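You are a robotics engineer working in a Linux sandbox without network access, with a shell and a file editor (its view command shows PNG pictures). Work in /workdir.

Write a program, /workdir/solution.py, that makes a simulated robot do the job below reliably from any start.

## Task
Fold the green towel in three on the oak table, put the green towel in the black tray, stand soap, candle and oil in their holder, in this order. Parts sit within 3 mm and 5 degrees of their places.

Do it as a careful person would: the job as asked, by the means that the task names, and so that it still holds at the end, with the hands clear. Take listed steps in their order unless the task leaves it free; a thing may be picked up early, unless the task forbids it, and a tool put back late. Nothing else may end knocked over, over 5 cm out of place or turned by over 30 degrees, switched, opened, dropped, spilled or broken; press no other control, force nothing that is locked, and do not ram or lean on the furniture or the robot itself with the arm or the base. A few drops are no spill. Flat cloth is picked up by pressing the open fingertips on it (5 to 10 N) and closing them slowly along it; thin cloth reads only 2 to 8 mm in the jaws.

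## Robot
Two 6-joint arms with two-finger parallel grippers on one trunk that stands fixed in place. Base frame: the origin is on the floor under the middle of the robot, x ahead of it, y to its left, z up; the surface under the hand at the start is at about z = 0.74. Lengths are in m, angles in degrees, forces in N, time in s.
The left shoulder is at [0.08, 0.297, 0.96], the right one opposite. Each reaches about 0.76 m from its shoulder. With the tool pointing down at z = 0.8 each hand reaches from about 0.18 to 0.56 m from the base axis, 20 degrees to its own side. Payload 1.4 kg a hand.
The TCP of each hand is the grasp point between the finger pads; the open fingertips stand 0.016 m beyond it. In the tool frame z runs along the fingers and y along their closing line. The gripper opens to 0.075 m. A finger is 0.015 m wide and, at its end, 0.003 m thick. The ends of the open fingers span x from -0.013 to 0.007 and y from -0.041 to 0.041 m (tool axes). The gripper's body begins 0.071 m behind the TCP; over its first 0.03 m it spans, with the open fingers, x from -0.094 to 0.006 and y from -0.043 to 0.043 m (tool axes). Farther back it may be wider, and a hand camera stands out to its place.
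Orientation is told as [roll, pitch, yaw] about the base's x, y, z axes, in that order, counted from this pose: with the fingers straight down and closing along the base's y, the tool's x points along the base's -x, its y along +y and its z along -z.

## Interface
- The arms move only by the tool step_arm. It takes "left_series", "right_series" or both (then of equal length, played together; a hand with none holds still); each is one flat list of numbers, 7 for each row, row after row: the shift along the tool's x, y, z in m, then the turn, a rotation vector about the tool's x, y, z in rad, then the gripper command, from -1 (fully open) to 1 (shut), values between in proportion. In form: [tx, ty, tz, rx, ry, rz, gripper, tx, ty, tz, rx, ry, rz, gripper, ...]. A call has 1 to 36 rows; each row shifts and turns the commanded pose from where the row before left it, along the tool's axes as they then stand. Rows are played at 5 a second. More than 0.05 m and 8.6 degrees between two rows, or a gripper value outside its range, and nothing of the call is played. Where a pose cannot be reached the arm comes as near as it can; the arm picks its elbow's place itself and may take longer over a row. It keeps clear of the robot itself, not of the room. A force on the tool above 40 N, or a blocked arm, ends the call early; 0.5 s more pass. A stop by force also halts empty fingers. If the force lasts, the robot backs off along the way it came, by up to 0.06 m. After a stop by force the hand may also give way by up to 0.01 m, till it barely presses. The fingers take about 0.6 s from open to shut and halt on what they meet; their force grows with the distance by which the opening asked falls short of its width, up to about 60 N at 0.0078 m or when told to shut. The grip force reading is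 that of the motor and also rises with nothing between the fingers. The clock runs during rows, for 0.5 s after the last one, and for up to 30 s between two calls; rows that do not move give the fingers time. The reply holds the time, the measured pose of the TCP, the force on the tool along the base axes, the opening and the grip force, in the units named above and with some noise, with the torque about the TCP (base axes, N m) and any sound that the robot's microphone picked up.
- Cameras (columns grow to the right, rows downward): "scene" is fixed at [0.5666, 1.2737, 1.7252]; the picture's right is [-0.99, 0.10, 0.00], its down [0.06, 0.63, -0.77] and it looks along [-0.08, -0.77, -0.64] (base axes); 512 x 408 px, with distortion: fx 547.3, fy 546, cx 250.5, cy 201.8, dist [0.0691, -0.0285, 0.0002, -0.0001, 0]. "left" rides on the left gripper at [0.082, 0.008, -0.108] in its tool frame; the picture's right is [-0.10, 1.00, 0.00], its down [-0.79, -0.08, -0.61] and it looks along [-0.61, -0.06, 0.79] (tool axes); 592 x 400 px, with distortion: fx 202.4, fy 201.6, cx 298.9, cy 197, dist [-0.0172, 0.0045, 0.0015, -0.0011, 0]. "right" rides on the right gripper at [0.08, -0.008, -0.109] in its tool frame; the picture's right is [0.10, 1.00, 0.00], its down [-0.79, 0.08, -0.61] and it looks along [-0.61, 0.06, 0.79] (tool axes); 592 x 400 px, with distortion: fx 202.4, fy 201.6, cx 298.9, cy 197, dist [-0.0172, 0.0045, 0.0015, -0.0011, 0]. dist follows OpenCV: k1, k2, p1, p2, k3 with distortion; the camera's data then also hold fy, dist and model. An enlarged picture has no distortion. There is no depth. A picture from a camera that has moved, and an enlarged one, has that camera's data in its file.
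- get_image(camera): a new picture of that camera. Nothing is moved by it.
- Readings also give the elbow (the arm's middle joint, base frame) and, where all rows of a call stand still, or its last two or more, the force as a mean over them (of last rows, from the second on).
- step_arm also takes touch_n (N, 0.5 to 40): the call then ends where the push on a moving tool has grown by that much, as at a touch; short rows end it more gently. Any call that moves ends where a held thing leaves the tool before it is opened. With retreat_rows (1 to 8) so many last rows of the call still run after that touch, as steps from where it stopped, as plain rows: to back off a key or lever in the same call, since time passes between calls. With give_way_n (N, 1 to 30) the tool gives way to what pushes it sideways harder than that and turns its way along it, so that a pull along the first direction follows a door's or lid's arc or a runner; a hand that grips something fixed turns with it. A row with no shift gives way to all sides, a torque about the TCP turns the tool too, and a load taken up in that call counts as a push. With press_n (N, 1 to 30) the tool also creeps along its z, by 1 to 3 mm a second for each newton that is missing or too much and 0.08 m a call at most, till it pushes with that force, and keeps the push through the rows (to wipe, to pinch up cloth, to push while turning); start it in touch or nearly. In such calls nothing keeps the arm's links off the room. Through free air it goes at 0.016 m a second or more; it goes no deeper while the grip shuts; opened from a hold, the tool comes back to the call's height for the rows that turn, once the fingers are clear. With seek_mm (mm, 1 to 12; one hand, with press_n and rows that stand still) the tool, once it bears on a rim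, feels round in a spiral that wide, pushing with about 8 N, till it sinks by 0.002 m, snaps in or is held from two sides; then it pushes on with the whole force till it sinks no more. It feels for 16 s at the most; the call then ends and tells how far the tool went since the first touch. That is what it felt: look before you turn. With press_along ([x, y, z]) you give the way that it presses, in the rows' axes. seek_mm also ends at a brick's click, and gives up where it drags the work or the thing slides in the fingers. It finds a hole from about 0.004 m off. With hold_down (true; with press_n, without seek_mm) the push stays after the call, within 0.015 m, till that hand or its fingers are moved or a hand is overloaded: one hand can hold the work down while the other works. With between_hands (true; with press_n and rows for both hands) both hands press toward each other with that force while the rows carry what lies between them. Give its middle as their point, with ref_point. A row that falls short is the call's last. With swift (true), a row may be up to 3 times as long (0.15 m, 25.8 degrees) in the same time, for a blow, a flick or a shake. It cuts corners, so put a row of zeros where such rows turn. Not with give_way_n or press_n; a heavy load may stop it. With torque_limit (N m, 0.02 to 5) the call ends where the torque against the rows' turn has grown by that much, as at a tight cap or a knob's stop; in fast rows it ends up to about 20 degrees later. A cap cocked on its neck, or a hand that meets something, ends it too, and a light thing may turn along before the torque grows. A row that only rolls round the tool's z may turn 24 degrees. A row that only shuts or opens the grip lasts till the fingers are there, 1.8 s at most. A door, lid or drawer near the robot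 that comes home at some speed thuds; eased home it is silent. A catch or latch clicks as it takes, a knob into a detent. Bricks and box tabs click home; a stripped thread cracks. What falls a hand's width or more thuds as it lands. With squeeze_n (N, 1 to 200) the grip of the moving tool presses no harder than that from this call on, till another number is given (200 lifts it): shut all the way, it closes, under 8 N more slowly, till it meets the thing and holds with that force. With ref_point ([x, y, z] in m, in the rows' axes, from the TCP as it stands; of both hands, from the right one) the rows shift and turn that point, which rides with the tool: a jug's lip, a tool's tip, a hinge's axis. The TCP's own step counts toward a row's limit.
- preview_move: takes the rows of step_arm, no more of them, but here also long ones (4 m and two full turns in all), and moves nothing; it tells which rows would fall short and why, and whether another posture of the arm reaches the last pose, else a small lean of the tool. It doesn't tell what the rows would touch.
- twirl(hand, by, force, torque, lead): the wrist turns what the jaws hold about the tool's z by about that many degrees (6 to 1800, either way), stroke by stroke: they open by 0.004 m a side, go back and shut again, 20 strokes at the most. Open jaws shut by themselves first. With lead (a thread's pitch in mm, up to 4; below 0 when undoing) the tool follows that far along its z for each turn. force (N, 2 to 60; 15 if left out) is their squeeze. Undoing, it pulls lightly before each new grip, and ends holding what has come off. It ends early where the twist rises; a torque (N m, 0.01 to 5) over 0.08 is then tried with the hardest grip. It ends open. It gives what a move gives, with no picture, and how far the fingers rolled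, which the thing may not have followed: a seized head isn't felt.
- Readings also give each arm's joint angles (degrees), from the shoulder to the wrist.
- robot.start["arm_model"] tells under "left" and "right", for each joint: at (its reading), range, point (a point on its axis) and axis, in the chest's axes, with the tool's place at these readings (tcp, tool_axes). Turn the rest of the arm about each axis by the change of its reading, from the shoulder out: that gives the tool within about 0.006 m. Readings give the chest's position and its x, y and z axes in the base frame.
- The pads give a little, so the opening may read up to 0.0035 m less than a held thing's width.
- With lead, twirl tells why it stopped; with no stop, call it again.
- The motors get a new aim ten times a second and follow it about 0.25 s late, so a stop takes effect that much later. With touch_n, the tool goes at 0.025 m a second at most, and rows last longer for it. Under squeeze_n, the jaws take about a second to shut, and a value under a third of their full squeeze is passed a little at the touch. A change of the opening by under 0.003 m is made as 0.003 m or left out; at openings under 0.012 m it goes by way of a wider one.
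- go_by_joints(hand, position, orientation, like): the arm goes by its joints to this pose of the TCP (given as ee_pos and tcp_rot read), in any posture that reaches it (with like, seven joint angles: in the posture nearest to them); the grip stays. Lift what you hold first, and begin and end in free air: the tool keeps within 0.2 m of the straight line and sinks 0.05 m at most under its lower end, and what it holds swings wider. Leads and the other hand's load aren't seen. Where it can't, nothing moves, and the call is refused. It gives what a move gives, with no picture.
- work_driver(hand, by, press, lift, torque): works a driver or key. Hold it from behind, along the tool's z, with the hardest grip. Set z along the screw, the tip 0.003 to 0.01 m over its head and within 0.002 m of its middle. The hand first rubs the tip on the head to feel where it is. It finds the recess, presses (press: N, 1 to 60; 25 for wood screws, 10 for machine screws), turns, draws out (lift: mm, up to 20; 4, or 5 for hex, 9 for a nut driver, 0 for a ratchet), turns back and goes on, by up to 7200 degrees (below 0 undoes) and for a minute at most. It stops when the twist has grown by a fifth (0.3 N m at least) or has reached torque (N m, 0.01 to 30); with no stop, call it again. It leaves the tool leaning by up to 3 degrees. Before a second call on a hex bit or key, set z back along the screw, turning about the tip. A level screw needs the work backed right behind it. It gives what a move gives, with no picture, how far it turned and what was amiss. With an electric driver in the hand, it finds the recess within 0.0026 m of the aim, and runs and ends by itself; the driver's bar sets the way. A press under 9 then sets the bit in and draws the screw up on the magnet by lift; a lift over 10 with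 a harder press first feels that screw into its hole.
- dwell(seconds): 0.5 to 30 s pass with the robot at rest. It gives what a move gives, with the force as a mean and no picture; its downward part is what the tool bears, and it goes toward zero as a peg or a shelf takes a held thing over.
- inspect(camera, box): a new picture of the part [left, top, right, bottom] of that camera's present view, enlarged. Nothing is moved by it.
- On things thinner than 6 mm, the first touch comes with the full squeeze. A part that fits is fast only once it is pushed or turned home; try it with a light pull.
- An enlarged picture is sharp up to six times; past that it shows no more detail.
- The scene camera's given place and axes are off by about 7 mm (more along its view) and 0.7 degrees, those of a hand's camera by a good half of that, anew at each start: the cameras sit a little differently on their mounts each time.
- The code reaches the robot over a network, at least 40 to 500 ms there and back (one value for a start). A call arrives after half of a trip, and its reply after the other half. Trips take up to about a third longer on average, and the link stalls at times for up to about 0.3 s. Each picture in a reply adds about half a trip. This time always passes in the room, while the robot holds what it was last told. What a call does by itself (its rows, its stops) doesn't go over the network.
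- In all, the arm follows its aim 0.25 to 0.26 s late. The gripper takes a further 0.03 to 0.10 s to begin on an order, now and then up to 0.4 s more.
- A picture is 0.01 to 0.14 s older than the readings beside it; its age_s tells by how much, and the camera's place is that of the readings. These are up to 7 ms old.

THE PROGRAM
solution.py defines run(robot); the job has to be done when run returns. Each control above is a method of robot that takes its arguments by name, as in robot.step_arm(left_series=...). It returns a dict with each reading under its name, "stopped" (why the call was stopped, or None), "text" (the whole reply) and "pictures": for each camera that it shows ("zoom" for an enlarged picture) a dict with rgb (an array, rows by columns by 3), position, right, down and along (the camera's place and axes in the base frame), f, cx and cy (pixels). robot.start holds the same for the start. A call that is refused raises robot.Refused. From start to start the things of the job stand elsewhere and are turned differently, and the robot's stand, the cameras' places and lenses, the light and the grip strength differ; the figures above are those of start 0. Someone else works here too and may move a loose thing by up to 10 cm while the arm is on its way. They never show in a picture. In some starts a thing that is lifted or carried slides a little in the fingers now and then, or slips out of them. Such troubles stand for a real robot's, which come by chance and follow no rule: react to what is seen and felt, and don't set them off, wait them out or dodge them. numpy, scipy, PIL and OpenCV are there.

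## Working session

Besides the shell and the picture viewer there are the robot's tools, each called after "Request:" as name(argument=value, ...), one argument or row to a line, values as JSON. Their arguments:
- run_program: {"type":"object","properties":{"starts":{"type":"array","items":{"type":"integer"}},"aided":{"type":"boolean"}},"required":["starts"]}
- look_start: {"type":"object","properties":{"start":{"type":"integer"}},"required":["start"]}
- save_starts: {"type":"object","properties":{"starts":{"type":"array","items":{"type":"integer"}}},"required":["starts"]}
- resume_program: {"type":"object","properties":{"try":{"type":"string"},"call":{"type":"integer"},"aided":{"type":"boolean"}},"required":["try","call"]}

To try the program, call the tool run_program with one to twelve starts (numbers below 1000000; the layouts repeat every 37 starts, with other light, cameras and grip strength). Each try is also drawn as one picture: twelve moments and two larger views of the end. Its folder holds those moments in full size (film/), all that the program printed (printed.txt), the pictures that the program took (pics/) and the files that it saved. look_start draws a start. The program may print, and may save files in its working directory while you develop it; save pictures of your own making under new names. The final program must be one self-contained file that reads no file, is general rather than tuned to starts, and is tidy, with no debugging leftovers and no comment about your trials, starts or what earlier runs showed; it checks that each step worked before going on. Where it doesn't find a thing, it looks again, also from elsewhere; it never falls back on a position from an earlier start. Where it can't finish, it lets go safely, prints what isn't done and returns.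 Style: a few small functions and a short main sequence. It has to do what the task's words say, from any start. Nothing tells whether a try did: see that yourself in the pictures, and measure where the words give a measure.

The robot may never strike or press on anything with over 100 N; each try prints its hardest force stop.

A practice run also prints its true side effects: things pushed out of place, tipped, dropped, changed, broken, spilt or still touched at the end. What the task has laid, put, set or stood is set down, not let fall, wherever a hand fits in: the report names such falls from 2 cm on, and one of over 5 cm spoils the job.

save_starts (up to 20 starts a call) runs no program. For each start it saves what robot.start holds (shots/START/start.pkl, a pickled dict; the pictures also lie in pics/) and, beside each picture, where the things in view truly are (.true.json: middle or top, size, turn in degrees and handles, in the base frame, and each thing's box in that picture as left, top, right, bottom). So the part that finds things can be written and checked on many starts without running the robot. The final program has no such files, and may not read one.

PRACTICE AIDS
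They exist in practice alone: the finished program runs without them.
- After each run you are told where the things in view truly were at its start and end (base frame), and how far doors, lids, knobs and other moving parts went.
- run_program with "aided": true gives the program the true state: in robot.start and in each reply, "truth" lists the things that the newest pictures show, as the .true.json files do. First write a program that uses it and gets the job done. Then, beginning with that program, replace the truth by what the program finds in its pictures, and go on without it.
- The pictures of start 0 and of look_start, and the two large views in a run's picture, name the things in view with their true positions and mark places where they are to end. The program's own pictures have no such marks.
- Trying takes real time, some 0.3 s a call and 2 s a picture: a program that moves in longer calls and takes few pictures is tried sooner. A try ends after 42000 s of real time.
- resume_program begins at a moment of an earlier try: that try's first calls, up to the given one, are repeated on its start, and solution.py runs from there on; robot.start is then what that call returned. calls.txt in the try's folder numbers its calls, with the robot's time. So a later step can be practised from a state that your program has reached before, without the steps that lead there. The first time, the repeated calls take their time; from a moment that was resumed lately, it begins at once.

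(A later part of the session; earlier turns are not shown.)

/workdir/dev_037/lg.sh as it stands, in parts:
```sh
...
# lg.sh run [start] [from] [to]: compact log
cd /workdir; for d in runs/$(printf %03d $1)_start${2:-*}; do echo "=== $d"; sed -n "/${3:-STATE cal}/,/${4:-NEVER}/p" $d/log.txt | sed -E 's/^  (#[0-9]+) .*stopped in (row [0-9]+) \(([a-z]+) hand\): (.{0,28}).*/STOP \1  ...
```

```bash
cd /workdir; tail -6 runs/037_start1/log.txt; for s in 0 4; do echo == $s; grep -E '^(VARIANT|P [lr]|S |HANG|STRIPE|PEG|FIRST|PACK|TRAY|FAILED|GAP|END|FLAP|SEATED|PLAN|tap|holder|examine)|short by|force on' runs/037_start$s/log.txt | sed -E 's/^  #[0-9]+ t=[0-9/]+//; s/out of reach, approached as far as the arm can//; s/np.float64//g; s/  */ /g' | cut -c1-170; done
```

```text
  File "solution.py", line 2120, in experiment
    cell = quick_cell(robot)
  File "solution.py", line 2087, in quick_cell
    if np.allclose(d['first'], cell.scene.first) and len(d['errors'][0]) == len(cell.left.errors):
                   ~^^^^^^^^^
KeyError: 'first'
== 0
VARIANT 25
P r 0 4.3 t 28 w 30 r:c2@20
END [0.46 0.08] -116 0.32 [-2 -2 1]
P l 0 3.5 t 0 w -60 l:c1@30 r:c2@26
S 461 l:c1@30 r:c2@40
FLAP 0.269
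P r 0 5.1 t 0 w 45 l:c1@32 r:c0@27
S 249 l:c1@29 r:c0@27
S 270 l:c1@30 r:c0@24
HANG [[176, 148, 61], [160, -142, 52], [168, 137, 465], [163, -145, 476]]
STRIPE [0.224 0. ] -1 [ 0.134 -0.156 0.136 -0.156] [[7, 127, 3], [-33, -144, 3], [229, 150, 3], [214, -144, 3]]
PEG [5.1, 5.4] 0.242 tilt [8, 8] l:c2@101 r:c3@80
HANG [[29, 149, 40], [21, -143, 40], [7, 146, 217], [5, -144, 217]]
FIRST 0.282 [0.048 0.001] [[48, 155, 3], [48, -141, 3], [189, 151, 57], [197, -140, 59]]
PACK [0.302 0.176] 0.96 ([[148, 0, 3], [-148, 0, 3], [-144, 155, 9], [147, 152, 9]], 0.37, 0.787)
GAP -0.0
END 11.3 right
TRAYFIT 1.0 [-0.001 -0.003]
TRAY [0.323 0.211] 0.8 0.029 ([[149, 0, 16], [-149, 0, 17], [160, 125, 27], [-132, 152, 29]], 0.36, 0.772) [ 3. -0.]
FAILED the towel does not lie folded in the tray ['do_towel']
P r 0 8.9 t 0 w 0 r:c3@25
END [0.38 0.06] -85 0.29 [-1 -2 1]
P l 0 5.4 t 0 w -45 l:c1@30 r:c3@67
S 452 l:c1@27 r:c3@66
FLAP 0.211
P r 0 3.8 t 20 w 45 l:c1@39 r:c0@32
S 204 l:c1@29 r:c0@30
S 223 l:c1@28 r:c0@23
HANG [[140, 119, 105], [174, -133, 50], [164, 111, 468], [160, -118, 475]]
STRIPE [0.217 0. ] 8 [ 0.12 -0.106 0.084 -0.124] [[-2, 107, 3], [1, -121, 3], [260, 120, 5], [253, -134, 3]]
FAILED the towel does not lie flat ['do_towel', 'fold_towel', 'peg_third']
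P r 0 7.3 t 0 w 45 r:c0@28
END [0.61 0.14] -82 0.31 [ 3 -2 -6]
FAILED a corner of the towel is out of reach ['do_towel', 'fold_towel', 'spread_out', 'take_short_edge', 'pinch_tip', 'aim']
P r 0 4.3 t 0 w 0 r:c0@30
END [0.48 0.09] -121 0.32 [-5 -3 -3]
P l 0 5.4 t 0 w -45 l:c2@35 r:c0@28
S 524 l:c2@35 r:c0@27
FLAP 0.21
P r 0 4.1 t 4 w 45 l:c2@28 r:c3@29
S 212 l:c2@27 r:c3@29
S 234 l:c2@17 r:c3@27
HANG [[189, -107, 53], [173, -125, 167], [179, 117, 491], [160, -124, 471]]
FAILED the towel does not lie open ['do_towel', 'fold_towel', 'peg_third']
FAILED persist it failed too often ['persist']
PLAN soap left tilt 30 0.018 2.6
holder 0.94 [-0.1 0.3] true [-0.4 -1.8 0. -0.8]
tap [-0.1 0.4 19.6] [ 0.4 0.3 -2.4]
SEATED 1.0 3.3 ('soap', array([1., 0.]), (0.016), (-1.0))
PLAN candle left tilt 35 0.046 3.24
holder 0.99 [ 0.4 -1.2] true [ 0.1 -3. 0. -0.7]
tap [ 0.6 0. 18.8] [ 0.2 -0.2 -1.8]
SEATED 0.75 1.1 ('candle', array([0.5, 0.4]), (0.0155), (-57.0))
PLAN oil left tilt 20 0.033 1.62
holder 1.0 [0.3 0.7] true [ 0.4 -2.3 0. -0.6]
tap [-1. 0.2 18.2] [-1.5 0.2 -0.8]
SEATED 0.67 2.8 ('oil', array([-0.6, 0.6]), (0.016), (87.0))
== 4
VARIANT 40
P r 0 4.1 t 0 w 0 r:c2@30
END [ 0.42 -0.11] -126 0.31 [-3 -2 -1]
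P l 0 4.9 t 32 w -60 l:c1@17 r:c2@27
S 442 l:c1@21 r:c2@21
FLAP 0.239
P r 0 5.1 t 0 w 45 l:c1@25 r:c0@26
S 254 l:c1@18 r:c0@26
S 267 l:c1@18 r:c0@26
HANG [[184, 143, 58], [227, -141, 56], [173, 128, 475], [171, -142, 475]]
STRIPE [0.217 0. ] 2 [ 0.15 -0.14 0.144 -0.14 ] [[214, 155, 3], [0, -147, 3], [-34, 143, 7], [214, -138, 3]]
PEG [4.6, 3.8] 0.234 tilt [26, 8] l:c2@108 r:c3@85
HANG [[16, 151, 39], [32, -142, 35], [11, 150, 219], [7, -143, 210]]
FIRST 0.282 [0.045 0.003] [[45, 148, 3], [52, -149, 3], [193, 151, 58], [202, -144, 53]]
PACK [0.304 0.174] 0.95 ([[149, 0, 3], [-149, 0, 3], [-147, 155, 9], [148, 141, 9]], 0.34, 0.78)
GAP -0.004
END 11.6 left
TRAYFIT 0.97 [ 0.001 -0.002]
TRAY [0.329 0.192] 0.88 -0.006 ([[54, 0, 8], [-54, 0, 14], [-108, 293, 18], [51, 293, 31]], 0.37, 0.771) [-9. -1.]
PLAN soap left tilt 35 0.018 2.65
holder 0.57 [-7.1 1.2] true [-8.1 0.2 0. -2.2]
tap [ 0.7 0.8 20.3] [ 1.7 -1.3 4.6]
SEATED 0.96 6.7 ('soap', array([2. , 0.2]), (0.021), (-1.0))
FAILED the soap does not stand in its seat ['step', 'stand_in_holder']
examine soap [(0.91), (0.91), (0.91), (0.91)] 1.0 [ 6.8 -5.1 -21. -0.9]
examine candle [(0.33), (0.38), (0.38), (1.1)] 1.0 [-0.9 -0.9 0.5 -0. ]
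examine oil [(0.28), (0.29), (0.31), (1.05)] 1.0 [ 0.6 -0.5 0. 0. ]
PLAN soap left tilt 45 0.018 3.86
holder 0.57 [-4.8 0.8] true [-5.9 -0.3 0. -2.6]
tap [-0.2 0.5 19.1] [ 2.2 -1.3 -12.5]
SEATED 0.85 9.0 ('soap', array([ 1.1, -0.4]), (0.021), (-1.0))
FAILED the soap does not stand in its seat ['step', 'stand_in_holder']
examine soap [(0.98), (0.98), (0.99), (0.99)] 1.0 [ 9. -11. -21. 0.5]
examine candle [(0.33), (0.34), (0.34), (1.1)] 1.0 [-0.3 0.1 0.5 -0. ]
examine oil [(0.29), (0.29), (0.29), (1.01)] 1.0 [0.4 0.4 0. 0. ]
PLAN soap left tilt 45 0.018 3.85
FAILED the soap is not where it was ['step', 'stand_in_holder', 'pick']
examine soap [(1.0), (1.0), (1.0), (1.01)] 1.0 [ 8.1 -12.3 -21. 0. ]
examine candle [(0.34), (0.34), (0.35), (1.1)] 1.0 [-0.3 0.7 0.5 -0. ]
examine oil [(0.3), (0.31), (0.31), (1.05)] 1.0 [0.5 0.3 0. 0. ]
PLAN soap left tilt 35 0.018 3.6
holder 0.72 [-5. 1.4] true [-5.6 0.8 0. -1.9]
tap [ 0. -1.1 20.2] [ 1.6 -1.4 -15.3]
SEATED 0.94 1.7 ('soap', array([ 9.7, -0.5]), (0.022), (-2.0))
PLAN candle left tilt 50 0.046 4.91
holder 0.85 [-0.1 5.1] true [-5.7 5.9 0. -2.6]
tap [-0.4 0.2 19.2] [ 3.4 -3.3 4.7]
SEATED 0.71 9.2 ('candle', array([-2.8, 4. ]), (0.0205), (34.0))
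FAILED the candle does not stand in its seat ['step', 'stand_in_holder']
examine candle [(0.52), (0.52), (0.52), (0.53)] 0.0 [ 16.5 -4.8 -25. 0. ]
examine oil [(0.31), (0.32), (0.32), (0.99)] 1.0 [0.2 0. 0. 0. ]
FAILED the candle is out of reach ['step', 'stand_in_holder', 'set_aside', 'way_aside']
examine candle [(0.54), (0.55), (0.55), (0.55)] 0.0 [ 16.1 -5. -25. 0. ]
examine oil [(0.3), (0.31), (0.31), (1.05)] 1.0 [-0.1 0.2 0. 0. ]
FAILED the candle is out of reach ['step', 'stand_in_holder', 'set_aside', 'way_aside']
examine candle [(0.53), (0.53), (0.53), (0.53)] 0.0 [ 16.3 -4.7 -25. 0. ]
examine oil [(0.31), (0.31), (0.32), (1.02)] 1.0 [0.1 0.1 0. 0. ]
FAILED the candle is out of reach ['step', 'stand_in_holder', 'set_aside', 'way_aside']
FAILED persist it failed too often ['persist']
PLAN oil left tilt 30 0.033 3.26
 L4 [0.221 0.205 0.807] w58.1 F[0 0 1] ["left hand : row 4 (row 4: the arm would meet the robot's body; short by 0.016 m and 0.0 degrees)"] [[18.2, 3.1, 0.0, 145.5, 41.6,
 L3 [0.219 0.206 0.792] w58.1 F[-1 0 0] ["left hand : row 2 (row 2: the arm would meet the robot's body; short by 0.009 m and 0.0 degrees)"] [[18.0, 6.0, 0.0, 147.2, 37.2
 L2 [0.218 0.206 0.791] w58.1 F[ 0 -1 2] ["left hand : row 1 (row 1: the arm would meet the robot's body; short by 0.008 m and 0.0 degrees)"] [[18.0, 6.1, 0.0, 147.3, 37.
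 L2 [0.218 0.206 0.791] w58.1 F[ 0 -1 1] ["left hand : row 1 (row 1: the arm would meet the robot's body; short by 0.008 m and 0.0 degrees)"] [[18.0, 6.1, 0.0, 147.3, 37.
 L2 [0.218 0.206 0.791] w58.1 F[ 0 -1 1] ["left hand : row 1 (row 1: the arm would meet the robot's body; short by 0.008 m and 0.0 degrees)"] [[18.0, 6.1, 0.0, 147.3, 37.
holder 0.88 [ 2.6 -6.6] true [-3.1 -1.7 0. -0.2]
tap [ 0. -1. 19.7] [ 3.4 -3.8 -5.3]
SEATED 0.55 4.8 ('oil', array([-0.1, -0.3]), (0.016), (49.0))
FAILED the oil does not stand in its seat ['step', 'stand_in_holder']
examine candle [(0.56), (0.57), (0.63), (0.67)] 1.0 [ 22. -13.7 -20.5 0. ]
examine oil [(0.49), (0.5), (0.5), (0.81)] 1.0 [ 13.4 -7.7 -16. 0. ]
PLAN oil left tilt 45 0.033 4.69
FAILED the oil is not where it was ['step', 'stand_in_holder', 'pick']
examine candle [(0.51), (0.58), (0.58), (0.68)] 1.0 [ 22.4 -13.7 -20.5 0. ]
examine oil [(0.45), (0.47), (0.5), (0.8)] 1.0 [ 13.1 -8. -16. 0. ]
PLAN oil left tilt 45 0.033 4.63
holder 0.78 [-0.1 -1.6] true [-3.2 -3.3 0. -0.1]
tap [-0.1 0.4 18.8] [ 6.7 -2. -1.7]
SEATED 0.22 12.4 ('oil', array([-113.6, -106.6]), (-0.026), (24.0))
FAILED the oil does not stand in its seat ['step', 'stand_in_holder']
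FAILED the oil is not to be seen ['step', 'find_loose_items', 'survey', 'find']
FAILED persist it failed too often ['persist']
```

```bash
cd /workdir && ls dev && wc -l dev/p*.py dev/dbg.py dev/x20.py && cat dev/dbg.py && cat dev/x20.py && cat dev/build.sh
```

```text
base.py
build.sh
calib_data.py
calib_fit.py
dbg.py
e1.py
ed.py
exp.py
grid.py
hangs.py
lay.py
lg.sh
msheet.py
off.py
p0_core.py
p1_arm.py
p2_things.py
p3_calib.py
p4_cell.py
p5_towel.py
p6_lane.py
p7_fold.py
p8_items.py
p9_main.py
sheet.py
show.py
stats.py
stats2.py
t1.py
t10.py
t11.py
t12.py
t13.py
t14.py
t15.py
t16.py
t17.py
t18.py
t19.py
t2.py
t20.py
t21.py
t22.py
t23.py
t24.py
t25.py
t26.py
t27.py
t3.py
t4.py
t5.py
t6.py
t7.py
t8.py
t9.py
undef.py
x1.py
x10.py
x11.py
x12.py
x13.py
x14.py
x15.py
x16.py
x17.py
x18.py
x19.py
x2.py
x20.py
x3.py
x4.py
x5.py
x6.py
x7.py
x8.py
x9.py
   275 dev/p0_core.py
   278 dev/p1_arm.py
   183 dev/p2_things.py
   128 dev/p3_calib.py
   121 dev/p4_cell.py
   398 dev/p5_towel.py
    37 dev/p6_lane.py
   234 dev/p7_fold.py
   240 dev/p8_items.py
    52 dev/p9_main.py
   172 dev/dbg.py
     8 dev/x20.py
  2126 total


# ---- development harness (not part of the final program)
import sys, time, pickle, traceback, os
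np.set_printoptions(precision=3, suppress=True, linewidth=220)
NAMES={'table':'oak table','tray':'black tray','holder':'stone holder','soap':'guest soap','candle':'votive candle','oil':'bath oil','towel':'green towel'}
class Spy:
    def __init__(s, robot):
        s.r, s.start, s.Refused, s.n, s.truth, s.t0 = robot, robot.start, robot.Refused, 0, {}, time.time()
        s.note(robot.start)
    def note(s, r):
        for t in r.get('truth', []) or []: s.truth[t['name']] = t
    def __getattr__(s, name):
        def call(**kw):
            t = time.time(); r = getattr(s.r, name)(**kw); s.n += 1; s.note(r)
            if 'time' in r and 'left_ee_pos' in r:
                arms = [a for a in ('left', 'right') if a + '_series' in kw]
                extra = [l for l in r['text'].split('\n') if 'short' in l or not l.startswith(('left', 'right', 'chest', 'time', 'stopped'))]
                print('  #%d t=%.0f/%.0f' % (s.n, r['time'], time.time() - s.t0), *['%s%d %s w%.1f F%s' % (a[0].upper(), len(kw[a + '_series']) // 7, np.array(r[a + '_ee_pos']), 1000 * r[a + '_grip_width'], np.round(r[a + '_ft_force']).astype(int)) for a in arms],
                      {k: v for k, v in kw.items() if 'series' not in k} or '', (r['stopped'] or '')[:110], extra or '', [r[a + '_joint angles'] for a in arms] if 'force on' in (r['stopped'] or '') or 'blocked' in (r['stopped'] or '') or 'short by' in r['text'] else '')
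            return r
        return call
def log(*a): print(*a)
def save_state(cell, tag):
    d = dict(n=cell.robot.n, read=[a.read[:3, 3] for a in cell.arms], first=cell.scene.first, errors=[c.errors for c in (cell.left, cell.right, cell.scene)], things={k: t.T for k, t in cell.things.items()},
             opening=[a.opening for a in cell.arms], start=cell.robot.start, extra=getattr(cell, 'extra', {}), lane=cell.lane, seated={i.name: T for i, T in cell.seated.items()})
    pickle.dump(d, open('state_%s.pkl' % tag, 'wb')); pickle.dump(d, open('state_%s.%d.pkl' % (tag, cell.robot.n), 'wb')); print('STATE', tag, 'call', cell.robot.n)
def load_state(robot, tag):
    """Find the saved state that belongs to this resumed moment."""
    import glob
    now = robot.start
    for f in sorted(glob.glob('/workdir/runs/*/state_%s.*pkl' % tag), reverse=True):
        d = pickle.load(open(f, 'rb'))
        if 'read' not in d or max(norm(p - now[a + '_ee_pos']) for p, a in zip(d['read'], ('left', 'right'))) > 0.004: continue
        print('loaded', f)
        robot.start = d['start']; cell = Cell(robot); robot.n = d['n']
        for c, e in zip((cell.left, cell.right, cell.scene), d['errors']): c.errors = e
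        for k, T in d['things'].items(): cell.things[k].T = T
        for a, o in zip(cell.arms, d['opening']): a.take(now); a.opening = o
        cell.extra, cell.lane, cell.seated = d['extra'], d.get('lane'), {cell.things[n]: T for n, T in d.get('seated', {}).items()}
        return cell
def truth(cell, name):
    return cell.robot.truth.get(NAMES[name])
def mine(cell, p):
    """True points in the calibrated frame."""
    return apply(upright(0, cell.scene.errors[6]), p) + getattr(cell, 'extra', {}).get('gauge', 0)
def report_things(cell):
    cell.extra['gauge'] = 0
    cell.extra['gauge'] = at(np.mean([cell.things[n].T[:3, 3] - mine(cell, truth(cell, n)['centre']) for n in ('soap', 'candle')], 0), 0)
    for n, t in cell.things.items():
        k = truth(cell, n) or (cell.robot.truth.get('guest tray') if n == 'tray' else None)
        if k and t.T is not None:
            print('   ', n, ((t.T[:2, 3] - mine(cell, k.get('centre', k.get('top')))[:2]) * 1000).round(1),
                  round(wrap(np.degrees(azimuth(t.T[:3, 0]) - cell.scene.errors[6]) - k['yaw'] - (90 if n in ('table', 'tray') else 0), 360 if n == 'holder' else 180), 1))
def img8(v): return np.ascontiguousarray((np.clip(v.rgb if hasattr(v, 'rgb') else v, 0, 1) * 255).astype(np.uint8))
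SHOT = [0]
def shot(im, tag):
    SHOT[0] += 1; cv2.imwrite('dbg_%02d_%s.png' % (SHOT[0], tag), (im if getattr(im, 'dtype', 0) == np.uint8 else img8(im))[..., ::-1])
def run(robot):
    sys.stdout = open('log.txt', 'w', buffering=1)
    try: experiment(Spy(robot))
    except Exception: traceback.print_exc(file=sys.stdout); print('EXC', file=sys.stderr)
def corners(cell, tag=None, c=None, size=0.36):
    v = cell.scene.look()
    t = truth(cell, 'towel')
    k = mine(cell, np.array(t['own_corners'])) if t else np.zeros((0, 3))
    if tag:
        m = np.array(c)
        z = cell.scene.zoom(v, [m + d for d in ring(size, 0, count=8) * 0.8] + [m + [0, 0, 0.1]]); im = img8(z)
        for i, p in enumerate(z.pixels(k)): cv2.putText(im, str(i), tuple(np.clip(p, -999, 999).astype(int)), 0, 0.5, (255, 0, 0), 1)
        shot(im, tag)
    return k
def handshot(arm, tag):
    shot(img8(arm.look())[:300, 100:490].copy(), tag)
def show_plan(cell, plan, tag, marks=()):
    """Top view: robot at the bottom, its left on the left."""
    im = np.zeros((*plan.grid.shape[:2], 3), np.uint8)
    for v in plan.views:
        px = v.pixels(plan.grid); ok = v.shows(px, 1) & (sample(hidden_by_arms(cell, v), px) < 0.5); im[ok] = img8(sample(v.rgb, px))[ok]
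    cv2.drawContours(im, cv2.findContours(plan.mask.astype(np.uint8), cv2.RETR_LIST, cv2.CHAIN_APPROX_NONE)[0], -1, (0, 0, 255), 1)
    px = lambda p: tuple(int(round(a)) for a in plan.cell_of(p))
    for tip in plan.tips: cv2.line(im, px(tip.point), px(tip.point + 0.03 * tip.inward), (0, 255, 255), 1)
    for p in marks: cv2.circle(im, px(p), 7, (255, 255, 255), 1)
    t = truth(cell, 'towel')
    if t:
        for i, p in enumerate(mine(cell, np.array(t['own_corners']))): cv2.circle(im, px(p), 2, (255, 0, 0) if p[2] < 0.76 else (255, 0, 255), -1)
    shot(np.ascontiguousarray(im.transpose(1, 0, 2)[::-1, ::-1]), tag)
def true_pose(cell, thing):
    k = truth(cell, thing.name)
    if k and 'gauge' in cell.extra: return upright(mine(cell, k.get('centre', k.get('top'))), rad(k.get('yaw', 0)) + cell.scene.errors[6])
def true_error(cell, thing):
    T = true_pose(cell, thing)
    if T is not None: return np.r_[1000 * (thing.middle - T[:3, 3]), wrap(np.degrees(azimuth(thing.T[:3, 0]) - azimuth(T[:3, 0])), 180) * (thing.name in ('soap', 'holder'))].round(1)
def true_in_holder(cell, item):
    H, T = true_pose(cell, cell.holder), true_pose(cell, item)
    if T is not None:
        R = inverse(H) @ T; return item.name, (1000 * (R[:2, 3] - SEATS[item.name])).round(1), round(T[2, 3] - item.size[2] / 2 - TABLE, 4), round(wrap(np.degrees(azimuth(R[:3, 0])), 180), 1)
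def show_fit(view, things, tag):
    im = img8(view); im[view.hidden] //= 2
    for t in things:
        loops = [t.outline(view)] + (RIMS if t.name == 'holder' else [])
        for l in loops: cv2.polylines(im, [(np.clip(view.pixels(apply(t.T, l)), -1e4, 1e4) * 16).round().astype(np.int32)], True, (0, 255, 255), 1, cv2.LINE_AA, 4)
    shot(im, tag)
def in_tray(cell):
    t = truth(cell, 'towel')
    if not t: return ''
    F = true_pose(cell, cell.tray); F = F if F is not None else cell.tray.T @ upright(0, np.pi / 2)
    return (1000 * apply(inverse(F), mine(cell, t['centre']))[:2]).round()
def attempt(f, *a):
    try: return f(*a) or True
    except Failed as e: print('FAILED', f.__name__, e, [x.name for x in traceback.extract_tb(e.__traceback__)][1:])
def grips(cell):
    if 'truth' not in cell.robot.start: return ''
    k = corners(cell); out = []
    for a in filter(holds_cloth, cell.arms):
        d = np.linalg.norm(k - a.tip, axis=1); out.append('%s:c%d@%d' % (a.name[0], d.argmin(), 1000 * d.min()))
    return ' '.join(out)
def pack_truth(cell):
    t = truth(cell, 'towel')
    if not t: return ''
    k = mine(cell, np.array(t['own_corners'])); lo = k[np.argsort(k[:, 2])[:2]]; e = lo[0] - lo[1]; F = upright(at(lo.mean(0), TABLE), azimuth(e))
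    k = apply(inverse(F), k[np.argsort(k[:, 2])]); k[:, 1] = abs(k[:, 1])
    return (1000 * k).round().astype(int).tolist(), t['lies_open'], t['top_z']
def dump(cell, tag, view, thing):
    with open('views.pkl', 'ab') as f:
        pickle.dump(dict(tag=tag, name=thing.name, rgb=(np.clip(view.rgb, 0, 1) * 255).astype(np.uint8), T=view.T, f=view.f, c=view.c, hidden=np.packbits(view.hidden), hand=view.hand, things={k: t.T for k, t in cell.things.items()}, true=true_pose(cell, thing), raw=truth(cell, thing.name)), f)
def in_lane(cell):
    if 'truth' not in cell.robot.start: return ''
    k = apply(inverse(cell.lane), corners(cell)); k = k[np.argsort(k[:, 2])]
    k = np.vstack([p[np.argsort(-p[:, 1])] for p in (k[:2], k[2:])])
    return (1000 * k).round().astype(int).tolist()
def start_number(robot):
    p = np.array(robot.start['pictures']['scene']['position'])
    return min(range(37), key=lambda n: norm(p - pickle.load(open('/workdir/shots/%d/start.pkl' % n, 'rb'))['pictures']['scene']['position']))
def quick_cell(robot):
    """A cell with the calibration of an earlier run of the same start."""
    import glob
    cell = Cell(robot); cell.extra = {}; print('START', start_number(robot))
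    for f in sorted(glob.glob('/workdir/runs/*/state_cal.pkl'), reverse=True):
        d = pickle.load(open(f, 'rb'))
        if np.allclose(d['first'], cell.scene.first) and len(d['errors'][0]) == len(cell.left.errors):
            for c, e in zip((cell.left, cell.right, cell.scene), d['errors']): c.errors = e
            for k, T in d['things'].items(): cell.things[k].T = T
            cell.extra = d['extra']; break
    else:
        get_bearings(cell)
        if 'truth' in robot.start: report_things(cell)
    save_state(cell, 'cal')
    return cell
def hang_shot(cell, holder, tag):
    arm = holder.other; ims = []
    for place in ([0.3, 0.28 * arm.side, holder.tip[2] - 0.17], [0.58, 0.25 * arm.side, holder.tip[2] - 0.17]):
        place = np.array(place); toward = azimuth(holder.tip - place)
        T = max((pose(place, tool(toward + rad(d), rad(t))) for d in (0, 10, -10, 20, -20) for t in (105, 95)), key=lambda T: min(arm.slack(T), 3))
        try: move({arm: arm.arc(T)}, rest=1)
        except Failed: pass
        ims.append(img8(arm.look())[:290, 170:430][::-1, ::-1])
    shot(np.ascontiguousarray(np.hstack(ims)), tag)
    log('CORNERS', tag, (1000 * (corners(cell) - holder.tip)).round().astype(int).tolist())
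def tauten(cell, n=10):
    L, R = cell.arms; pulls = []; d = unit(at(L.tip - R.tip, 0)); out = []
    for i in range(n):
        r = cell.robot.step_arm(left_series=[*(L.read[:3, :3].T @ d * 0.004), 0, 0, 0, 1] + [0, 0, 0, 0, 0, 0, 1], right_series=[*(R.read[:3, :3].T @ d * -0.004), 0, 0, 0, 1] + [0, 0, 0, 0, 0, 0, 1])
        L.take(r); R.take(r); pulls.append((np.array(r['right_ft_force']) - r['left_ft_force']) @ d / 2)
        out.append('%.3f:%.1f' % (norm(L.tip - R.tip), pulls[-1]))
        if pulls[-1] > min(pulls) + 3.5: break
    print('tauten', *out)
    return norm(L.tip - R.tip)
def corner_error(cell, p):
    t = truth(cell, 'towel')
    if not t: return ''
    k = mine(cell, np.array(t['own_corners'])); return (1000 * (p - k[np.linalg.norm(k - p, axis=1).argmin()])).round().astype(int)
def experiment(robot):
    cell = quick_cell(robot)
    cell.extra['lean'] = (25, 40, 55)[start_number(robot) % 3]; log('VARIANT', cell.extra['lean'])
    if attempt(persist, cell, clear_lane, 4):
        attempt(persist, cell, do_towel, 4); save_state(cell, 'towel')
    for name in ITEMS: attempt(persist, cell, do_item(name), 4)
    park(*cell.arms); cell.scene.look()
    log('RESULT', [true_in_holder(cell, cell.things[n]) for n in ITEMS], pack_truth(cell), in_tray(cell))
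#!/bin/bash
cd /workdir; cat dev/p[0-9]_*.py dev/dbg.py dev/$1.py > solution.py; python -m py_compile solution.py
python /workdir/dev/undef.py
```

```bash
cd /workdir && cat dev/p7_fold.py dev/p9_main.py
```

```text
# ---------------------------------------------------------------- folding

PEG_OPENING, PEG_INSET = 0.046, 0.025

# Ways of the fingertips, as pairs of distance along the lane or the tray, and height.
UP_OPEN = [(0.1, 0.32), (0.16, 0.5)]
HELD_END_OPEN = [(0.21, 0.465), (0.25, 0.41), (0.32, 0.33), (0.24, 0.22), (0.07, 0.06), (0.025, 0.03), (0.005, 0.018)]
UP_DOUBLED = [(0.11, 0.12), (0.05, 0.25), (0.01, 0.36)]
FIRST_LAYER = [(0.01, 0.335), (0.09, 0.297), (0.14, 0.26), (0.23, 0.19)]
UPPER_LAYERS = [(0.2, 0.155), (0.15, 0.145), (0.095, 0.125), (0.05, 0.083), (0.027, 0.045), (0.022, 0.024)]
UP_FOLDED = [(0.03, 0.12), (0.1, 0.23), (0.13, 0.31)]
INTO_TRAY = [(0.18, 0.3), (0.18, 0.255), (0.11, 0.225), (0.02, 0.155), (-0.072, 0.075), (-0.107, 0.03)]


def lead(holds, base, way, step=0.025, rest=0, lean=0):
    """Carry what the hands hold along the x axis of a pose; they pitch about the held edge, to lean or as the reach asks."""
    def pitched(frame, pitch):
        return {arm: frame @ pose(0, turn([0, -rad(pitch), 0])) @ hold for arm, hold in holds.items()}

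    def station(frame, wanted):
        choices = (pitched(frame, pitch) for pitch in sorted(range(0, 100, 3), key=lambda pitch: abs(pitch - wanted)))
        return max(choices, key=lambda poses: min(8 if arm.reaches(T) else min(arm.slack(T), 7) for arm, T in poses.items()))

    now = np.mean([arm.T @ inverse(hold) for arm, hold in holds.items()], axis=0)
    frames = [upright(now[:3, 3], azimuth(now[:3, 1]) - np.pi / 2)] + [base @ pose([u, 0, h]) for u, h in way]
    frames = [blend(a, b, share) for a, b in zip(frames, frames[1:])
              for share in np.linspace(0, 1, 2 + int(norm((a - b)[:3, 3]) / 0.02))[1:]]
    stations = [station(frame, wanted) for frame, wanted in zip(frames, np.linspace(0, lean, len(frames)))]
    move({arm: [poses[arm] for poses in stations] for arm in holds}, step=step, rest=rest)
    if not all(holds_cloth(arm) for arm in holds):
        raise Failed("the towel slipped out of the fingers")


def peg_poses(cell, points, turned=()):
    """Poses that close both hands across the line between two points, leaning apart till the arms are clear."""
    frame, obstacles = edge_frame(*points), cell.obstacles()
    for more in rad(range(0, 33, 4)):
        poses = {}
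        for twist, (arm, point) in product((0, 10, -10, 20, -20, 30, -30, -40), zip(cell.arms, points)):
            inward = azimuth(frame[:3, 0]) - arm.side * rad(90 - twist)
            axes = tool(inward + np.pi * (arm in turned), min(side_lean(arm, frame) + more, rad(36)), inward)
            T = pose(point, axes) @ pose([-0.004, 0, -TIP])
            if arm not in poses and arm.reaches(T, 4 + 4 * (arm in turned)) and clearance(T, 0.056, obstacles) > 0.005:
                poses[arm] = T
        if len(poses) == 2 and gap_between(poses) > ELBOW_ROOM + 0.005:
            return poses
    raise Failed("the towel's edge is out of reach")


def holds_of(poses):
    """The poses of both hands in the frame of the line between their fingertips."""
    bar = edge_frame(*(apply(poses[arm], TIP * UP) for arm in sorted(poses, key=lambda arm: -arm.side)))
    return {arm: inverse(bar) @ T for arm, T in poses.items()}


def widened(holds, by):
    return {arm: shifted(hold, [0, arm.side * by / 2, 0]) for arm, hold in holds.items()}


def peg(cell, points):
    """Pinch up a ridge between two points with both hands; returns their holds, or None if one comes up empty."""
    poses = peg_poses(cell, points)
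    for arm in cell.arms:
        arm.opening = PEG_OPENING
    move({arm: [arm.raised(poses[arm], CLEAR), shifted(poses[arm], 0.04 * UP)] for arm in cell.arms})
    caught = pinch(poses, PEG_OPENING)
    log('PEG', [round(1000 * a.width, 1) for a in cell.arms], round(norm(points[0] - points[1]), 3), 'tilt', [round(np.degrees(np.arccos(-T[2, 2]))) for T in poses.values()], grips(cell)) #D
    if caught:
        return widened(holds_of(poses), 0.006)
    let_go(*cell.arms)
    return None


def line_up(cell):
    """Bring two held corners side by side over the lane, drawn apart; returns the hands' holds."""
    def ends(distance, height):
        return apply(cell.lane, [[distance, span / 2, height], [distance, -span / 2, height]])

    turned = [arm for arm in cell.arms if heading(yaw_of(arm.T)) @ (arm.other.tip - arm.tip) < 0]
    span = max(stretch(cell, 0.2), 0.16)
    carry({arm: [arm.tip + 0.07 * UP, end] for arm, end in zip(cell.arms, ends(0.1, 0.16))},
          {arm: azimuth(cell.lane[:3, 0]) + arm.side * rad(90 if arm in turned else -90) for arm in cell.arms}, step=0.03)
    span = stretch(cell, WIDTH - 0.03) - 0.008
    return holds_of(peg_poses(cell, ends(*HELD_END_OPEN[-1]), turned))


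def spread_out(cell):
    """Hang the towel from a short edge, and lay it along the lane so that its near half lies flat."""
    take_short_edge(cell)
    holds = line_up(cell)
    lead(holds, cell.lane, UP_OPEN, 0.035, rest=4)
    corners(cell, 'hang', apply(cell.lane, [0.16, 0, 0.24]), 0.4); log('HANG', in_lane(cell)) #D
    lead(holds, cell.lane, HELD_END_OPEN)
    let_go(*cell.arms)


def peg_third(cell):
    """Pinch the towel at both sides, a third of its length from the near end; returns the hands' holds."""
    for _ in range(3):
        plan = look_over(cell, 0.12)
        stripe = plan.stripe_near(cell.lane @ pose([0.22, 0, 0]))
        show_plan(cell, plan, 'open') #D
        if stripe is None:
            raise Failed("the towel does not lie open")
        outer, inner = (plan.chord(apply(stripe, [-back, 0, 0]), stripe[:3, 1]) for back in (0.17, 0.099))
        log('STRIPE', (inverse(cell.lane) @ stripe)[:2, 3], round(np.degrees(azimuth(stripe[:3, 0]))), apply(inverse(stripe), np.r_[outer, inner])[:, 1], in_lane(cell)) #D
        if abs(norm(inner[0] - inner[1]) - WIDTH) > 0.02 or np.abs((outer - inner) @ stripe[:3, 1]).max() > 0.025:
            raise Failed("the towel does not lie flat")
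        holds = peg(cell, inner - np.outer([1, -1], stripe[:3, 1]) * PEG_INSET)
        if holds:
            return holds
    raise Failed("the towel cannot be pinched")


def lay_first_layer(cell, holds):
    """Hang the towel up doubled, and lay the lower half of its long part down; returns the pose of its end."""
    place = cell.lane @ pose([0.045, 0, 0])
    for skew in (0.1, 0.15, 0.2):
        lead(holds, cell.lane, UP_DOUBLED, 0.035, rest=5)
        corners(cell, 'hang2', apply(cell.lane, [0.05, 0, 0.2]), 0.3); log('HANG', in_lane(cell)) #D
        lead(holds, cell.lane, FIRST_LAYER, rest=1)
        plan = plan_round(cell, place[:3, 3], [arm.look() for arm in cell.arms])
        edge, length = plan.edge_near(place)
        show_plan(cell, plan, 'first', [edge[:3, 3]]); log('FIRST', round(length, 3), (inverse(cell.lane) @ edge)[:2, 3], in_lane(cell)) #D
        if abs(length - WIDTH) < 0.03 and norm(turn_between(edge, place)) < skew and norm((edge - place)[:3, 3]) < 0.06:
            return upright(at(edge[:3, 3], TABLE), azimuth(edge[:3, 0]))
    raise Failed("the towel's end does not lie down flat")


def is_folded(plan, leeway=0.03):
    size = plan.box[1]
    return np.abs(size - [WIDTH + 0.005, PANEL + 0.003]).max() < leeway and plan.area > (1 - 5 * leeway) * size.prod()


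def fold_towel(cell, lean=30):
    """Fold the towel in three, with one end inside and the other below; returns its pose."""
    spread_out(cell)
    save_state(cell, 'open') #D
    holds = peg_third(cell)
    lead(holds, lay_first_layer(cell, holds), UPPER_LAYERS, 0.02, lean=lean)
    let_go(*cell.arms, opening=0.04)
    plan = look_over(cell, 0.11)
    show_plan(cell, plan, 'pack'); corners(cell, 'packside', plan.box[0][:3, 3], 0.25); log('PACK', plan.box[1], round(plan.area / plan.box[1].prod(), 2), pack_truth(cell)) #D
    if not is_folded(plan):
        raise Failed("the towel does not lie folded in three")
    return plan.box[0]


def tray_frame(cell):
    """The tray's pose with x along it, away from the robot."""
    return cell.tray.T @ upright(0, np.pi * (cell.tray.T[0, 0] < 0))


def scoop_pose(cell, end):
    """The pose that gathers all layers at an end of the folded towel, with one finger on the table beside it."""
    spot = end @ pose([0.022, 0, 0.01])
    T = pinch_pose(cell, cell.right, spot[:3, 3], azimuth(spot[:3, 1]), 0)
    return None if T is None else spot @ pose(0, turn([0, -rad(7), 0])) @ inverse(spot) @ T


def lift_folded(cell, T):
    """Lift the folded towel by the end that suits the wrist; returns the hand's twist to the towel."""
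    def effort(end):
        grip = scoop_pose(cell, end)
        return np.inf if grip is None else abs(wrap(yaw_of(grip) - azimuth(-end[:3, 0])) + ahead) + np.arccos(-grip[2, 2])

    arm = cell.right
    survey(cell, ["tray"])
    ahead = azimuth(tray_frame(cell)[:3, 0]) - arm.bearing(cell.tray.middle)
    end = min((T @ upright(0, half) @ pose([-WIDTH / 2, 0, 0]) for half in (0, np.pi)), key=effort)
    grip = scoop_pose(cell, end)
    if grip is None:
        raise Failed("the folded towel is out of reach")
    arm.opening = 0.07
    travel({arm: arm.raised(grip, TABLE + 0.095)}, rest=1)
    plan = Plan(cell, [arm.look()], end[:3, 3], 0.15)
    gap = (plan.chord(apply(end, [0.04, 0, 0]), end[:3, 0])[1] - end[:3, 3]) @ end[:3, 0]
    show_plan(cell, plan, 'scoop', [end[:3, 3]]); log('GAP', round(gap, 3)) #D
    if abs(gap) > 0.02 or outside(T, (WIDTH, PANEL), plan.outline).max() > 0.045:
        raise Failed("the folded towel is not where it was")
    if not pinch({arm: shifted(grip, gap * end[:3, 0])}, 0.07, 9):
        raise Failed("the folded towel cannot be pinched")
    log('END', round(1000 * arm.width, 1), 'left' if end[1, 0] < 0 else 'right'); handshot(arm, 'end') #D
    carry({arm: [apply(end, [u, 0, h]) for u, h in UP_FOLDED]}, {arm: yaw_of(grip)}, step=0.02)
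    return wrap(yaw_of(grip) - azimuth(-end[:3, 0]))


def over_tray(cell, u, h, lean, twist):
    """A pose over the tray's middle line that leans along it with the held edge level, or the most like that within reach."""
    arm, tray = cell.right, tray_frame(cell)
    changes = sorted(product(range(-50, 51, 5), range(-50, 51, 5), range(0, 11)), key=lambda change: norm(np.multiply(change, [1, 2.5, 15])))
    for tilt, swing, short in changes:
        toward = azimuth(tray[:3, 0]) + rad(swing)
        T = pose(apply(tray, [u - short / 100, 0, h]), tool(toward + twist, rad(lean + tilt), toward)) @ pose(-TIP * UP)
        if arm.reaches(T, 5) and clearance(T, 0.04, cell.tray.skin) > 0.008 and lowest_point(T) > TABLE - 0.005:
            log('OVER', u, h, lean + tilt, swing, short) #D
            return T
    raise Failed("the tray is out of reach")


def tray_has_moved(cell):
    """Look whether the tray still stands where it stood; if not, find it anew."""
    before, view = cell.tray.T, cell.scene.look()
    close = cell.scene.zoom(view, surroundings(cell.tray, 0.12))
    close.hidden = (hidden_by_arms(cell, close) > 0) | close.mask("towel")
    share = sharpen(cell.tray, close)
    log('TRAYFIT', round(share, 2), (cell.tray.T - before)[:2, 3]) #D
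    if share < 0.5 and spot(cell, cell.tray, close):
        share = sharpen(cell.tray, close)
    if share < 0.5 or norm((cell.tray.T - before)[:3, 3]) < 0.012:
        cell.tray.T = before
    return cell.tray.T is not before


def lay_in_tray(cell, twist, lean=45):
    """Let the hanging towel trail in over the tray's far rim, and set it down along the tray with its open side up."""
    arm = cell.right
    for _ in range(3):
        path = [over_tray(cell, u, h, lean, twist) for u, h in INTO_TRAY]
        move({arm: [arm.raised(T, TABLE + 0.27) for T in arm.arc(path[0])[:-1]] + path[:1]}, step=0.025, rest=2)
        if not tray_has_moved(cell):
            break
    corners(cell, 'over', arm.tip - 0.13 * UP, 0.3) #D
    move({arm: path[1:]}, step=0.02)
    let_go(arm, opening=0.045)


def lies_in_tray(cell):
    """Whether the towel is seen folded, with the tray all round it."""
    plan = plan_round(cell, cell.tray.middle, [look_down(cell.right, cell.tray.middle)])
    show_plan(cell, plan, 'tray'); corners(cell, 'side', cell.tray.middle, 0.25); log('TRAY', plan.box[1], round(plan.area / plan.box[1].prod(), 2), round(outside(cell.tray.T, TRAY_SIZE, plan.outline).max(), 3), pack_truth(cell), in_tray(cell)) #D
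    return is_folded(plan, 0.05) and outside(cell.tray.T, TRAY_SIZE, plan.outline).max() < 0.018


# ---------------------------------------------------------------- the job

def clear_lane(cell, again):
    """Choose where to fold, and set the items that stand there aside."""
    if again:
        find_loose_items(cell, True)
    plan = find_towel(cell)
    cell.lane, cell.heap = choose_lane(cell), plan.grid[::6, ::6][plan.mask[::6, ::6]] + 0.04 * UP
    log('LANE', cell.lane[:2, 3], round(np.degrees(azimuth(cell.lane[:3, 0])))) #D
    for item in sorted((cell.things[name] for name in ITEMS), key=lambda item: -item.middle[1]):
        if in_the_way(cell, cell.lane, item.middle):
            set_aside(cell, item, True)
    cell.heap = cell.heap[:0]
    save_state(cell, 'clear') #D


def do_towel(cell, again):
    """Fold the towel, unless it still lies folded from the last try, and put it in the tray."""
    try:
        plan = find_towel(cell) if cell.folded else None
        cell.folded = cell.folded and is_folded(plan) and outside(cell.tray.T, TRAY_SIZE, plan.outline).min() > 0
        T = plan.box[0] if cell.folded else fold_towel(cell)
        cell.folded = True
        cell.extra['pack'] = T; save_state(cell, 'pack') #D
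        lay_in_tray(cell, lift_folded(cell, T), cell.extra.get('lean', 45))
        if not lies_in_tray(cell):
            raise Failed("the towel does not lie folded in the tray")
    except Failed as trouble:
        log('TROUBLE', trouble); corners(cell, 'fail', [0.45, 0, 0.8], 0.5) #D
        put_down(cell)
        raise


def do_item(name):
    def step(cell, again):
        find_loose_items(cell, again)
        stand_in_holder(cell, cell.things[name])
    return step


def persist(cell, step, tries):
    """Try a step till it works; between the tries the hands are opened and taken away."""
    for attempt in range(tries):
        try:
            return step(cell, attempt > 0)
        except Failed as trouble:
            log('FAILED', trouble, [x.name for x in traceback.extract_tb(trouble.__traceback__)][1:]) #D
            set_jaws(cell.arms, WIDEST, squeeze_n=200)
            save_state(cell, 'fail') #D
    raise Failed("it failed too often")
```

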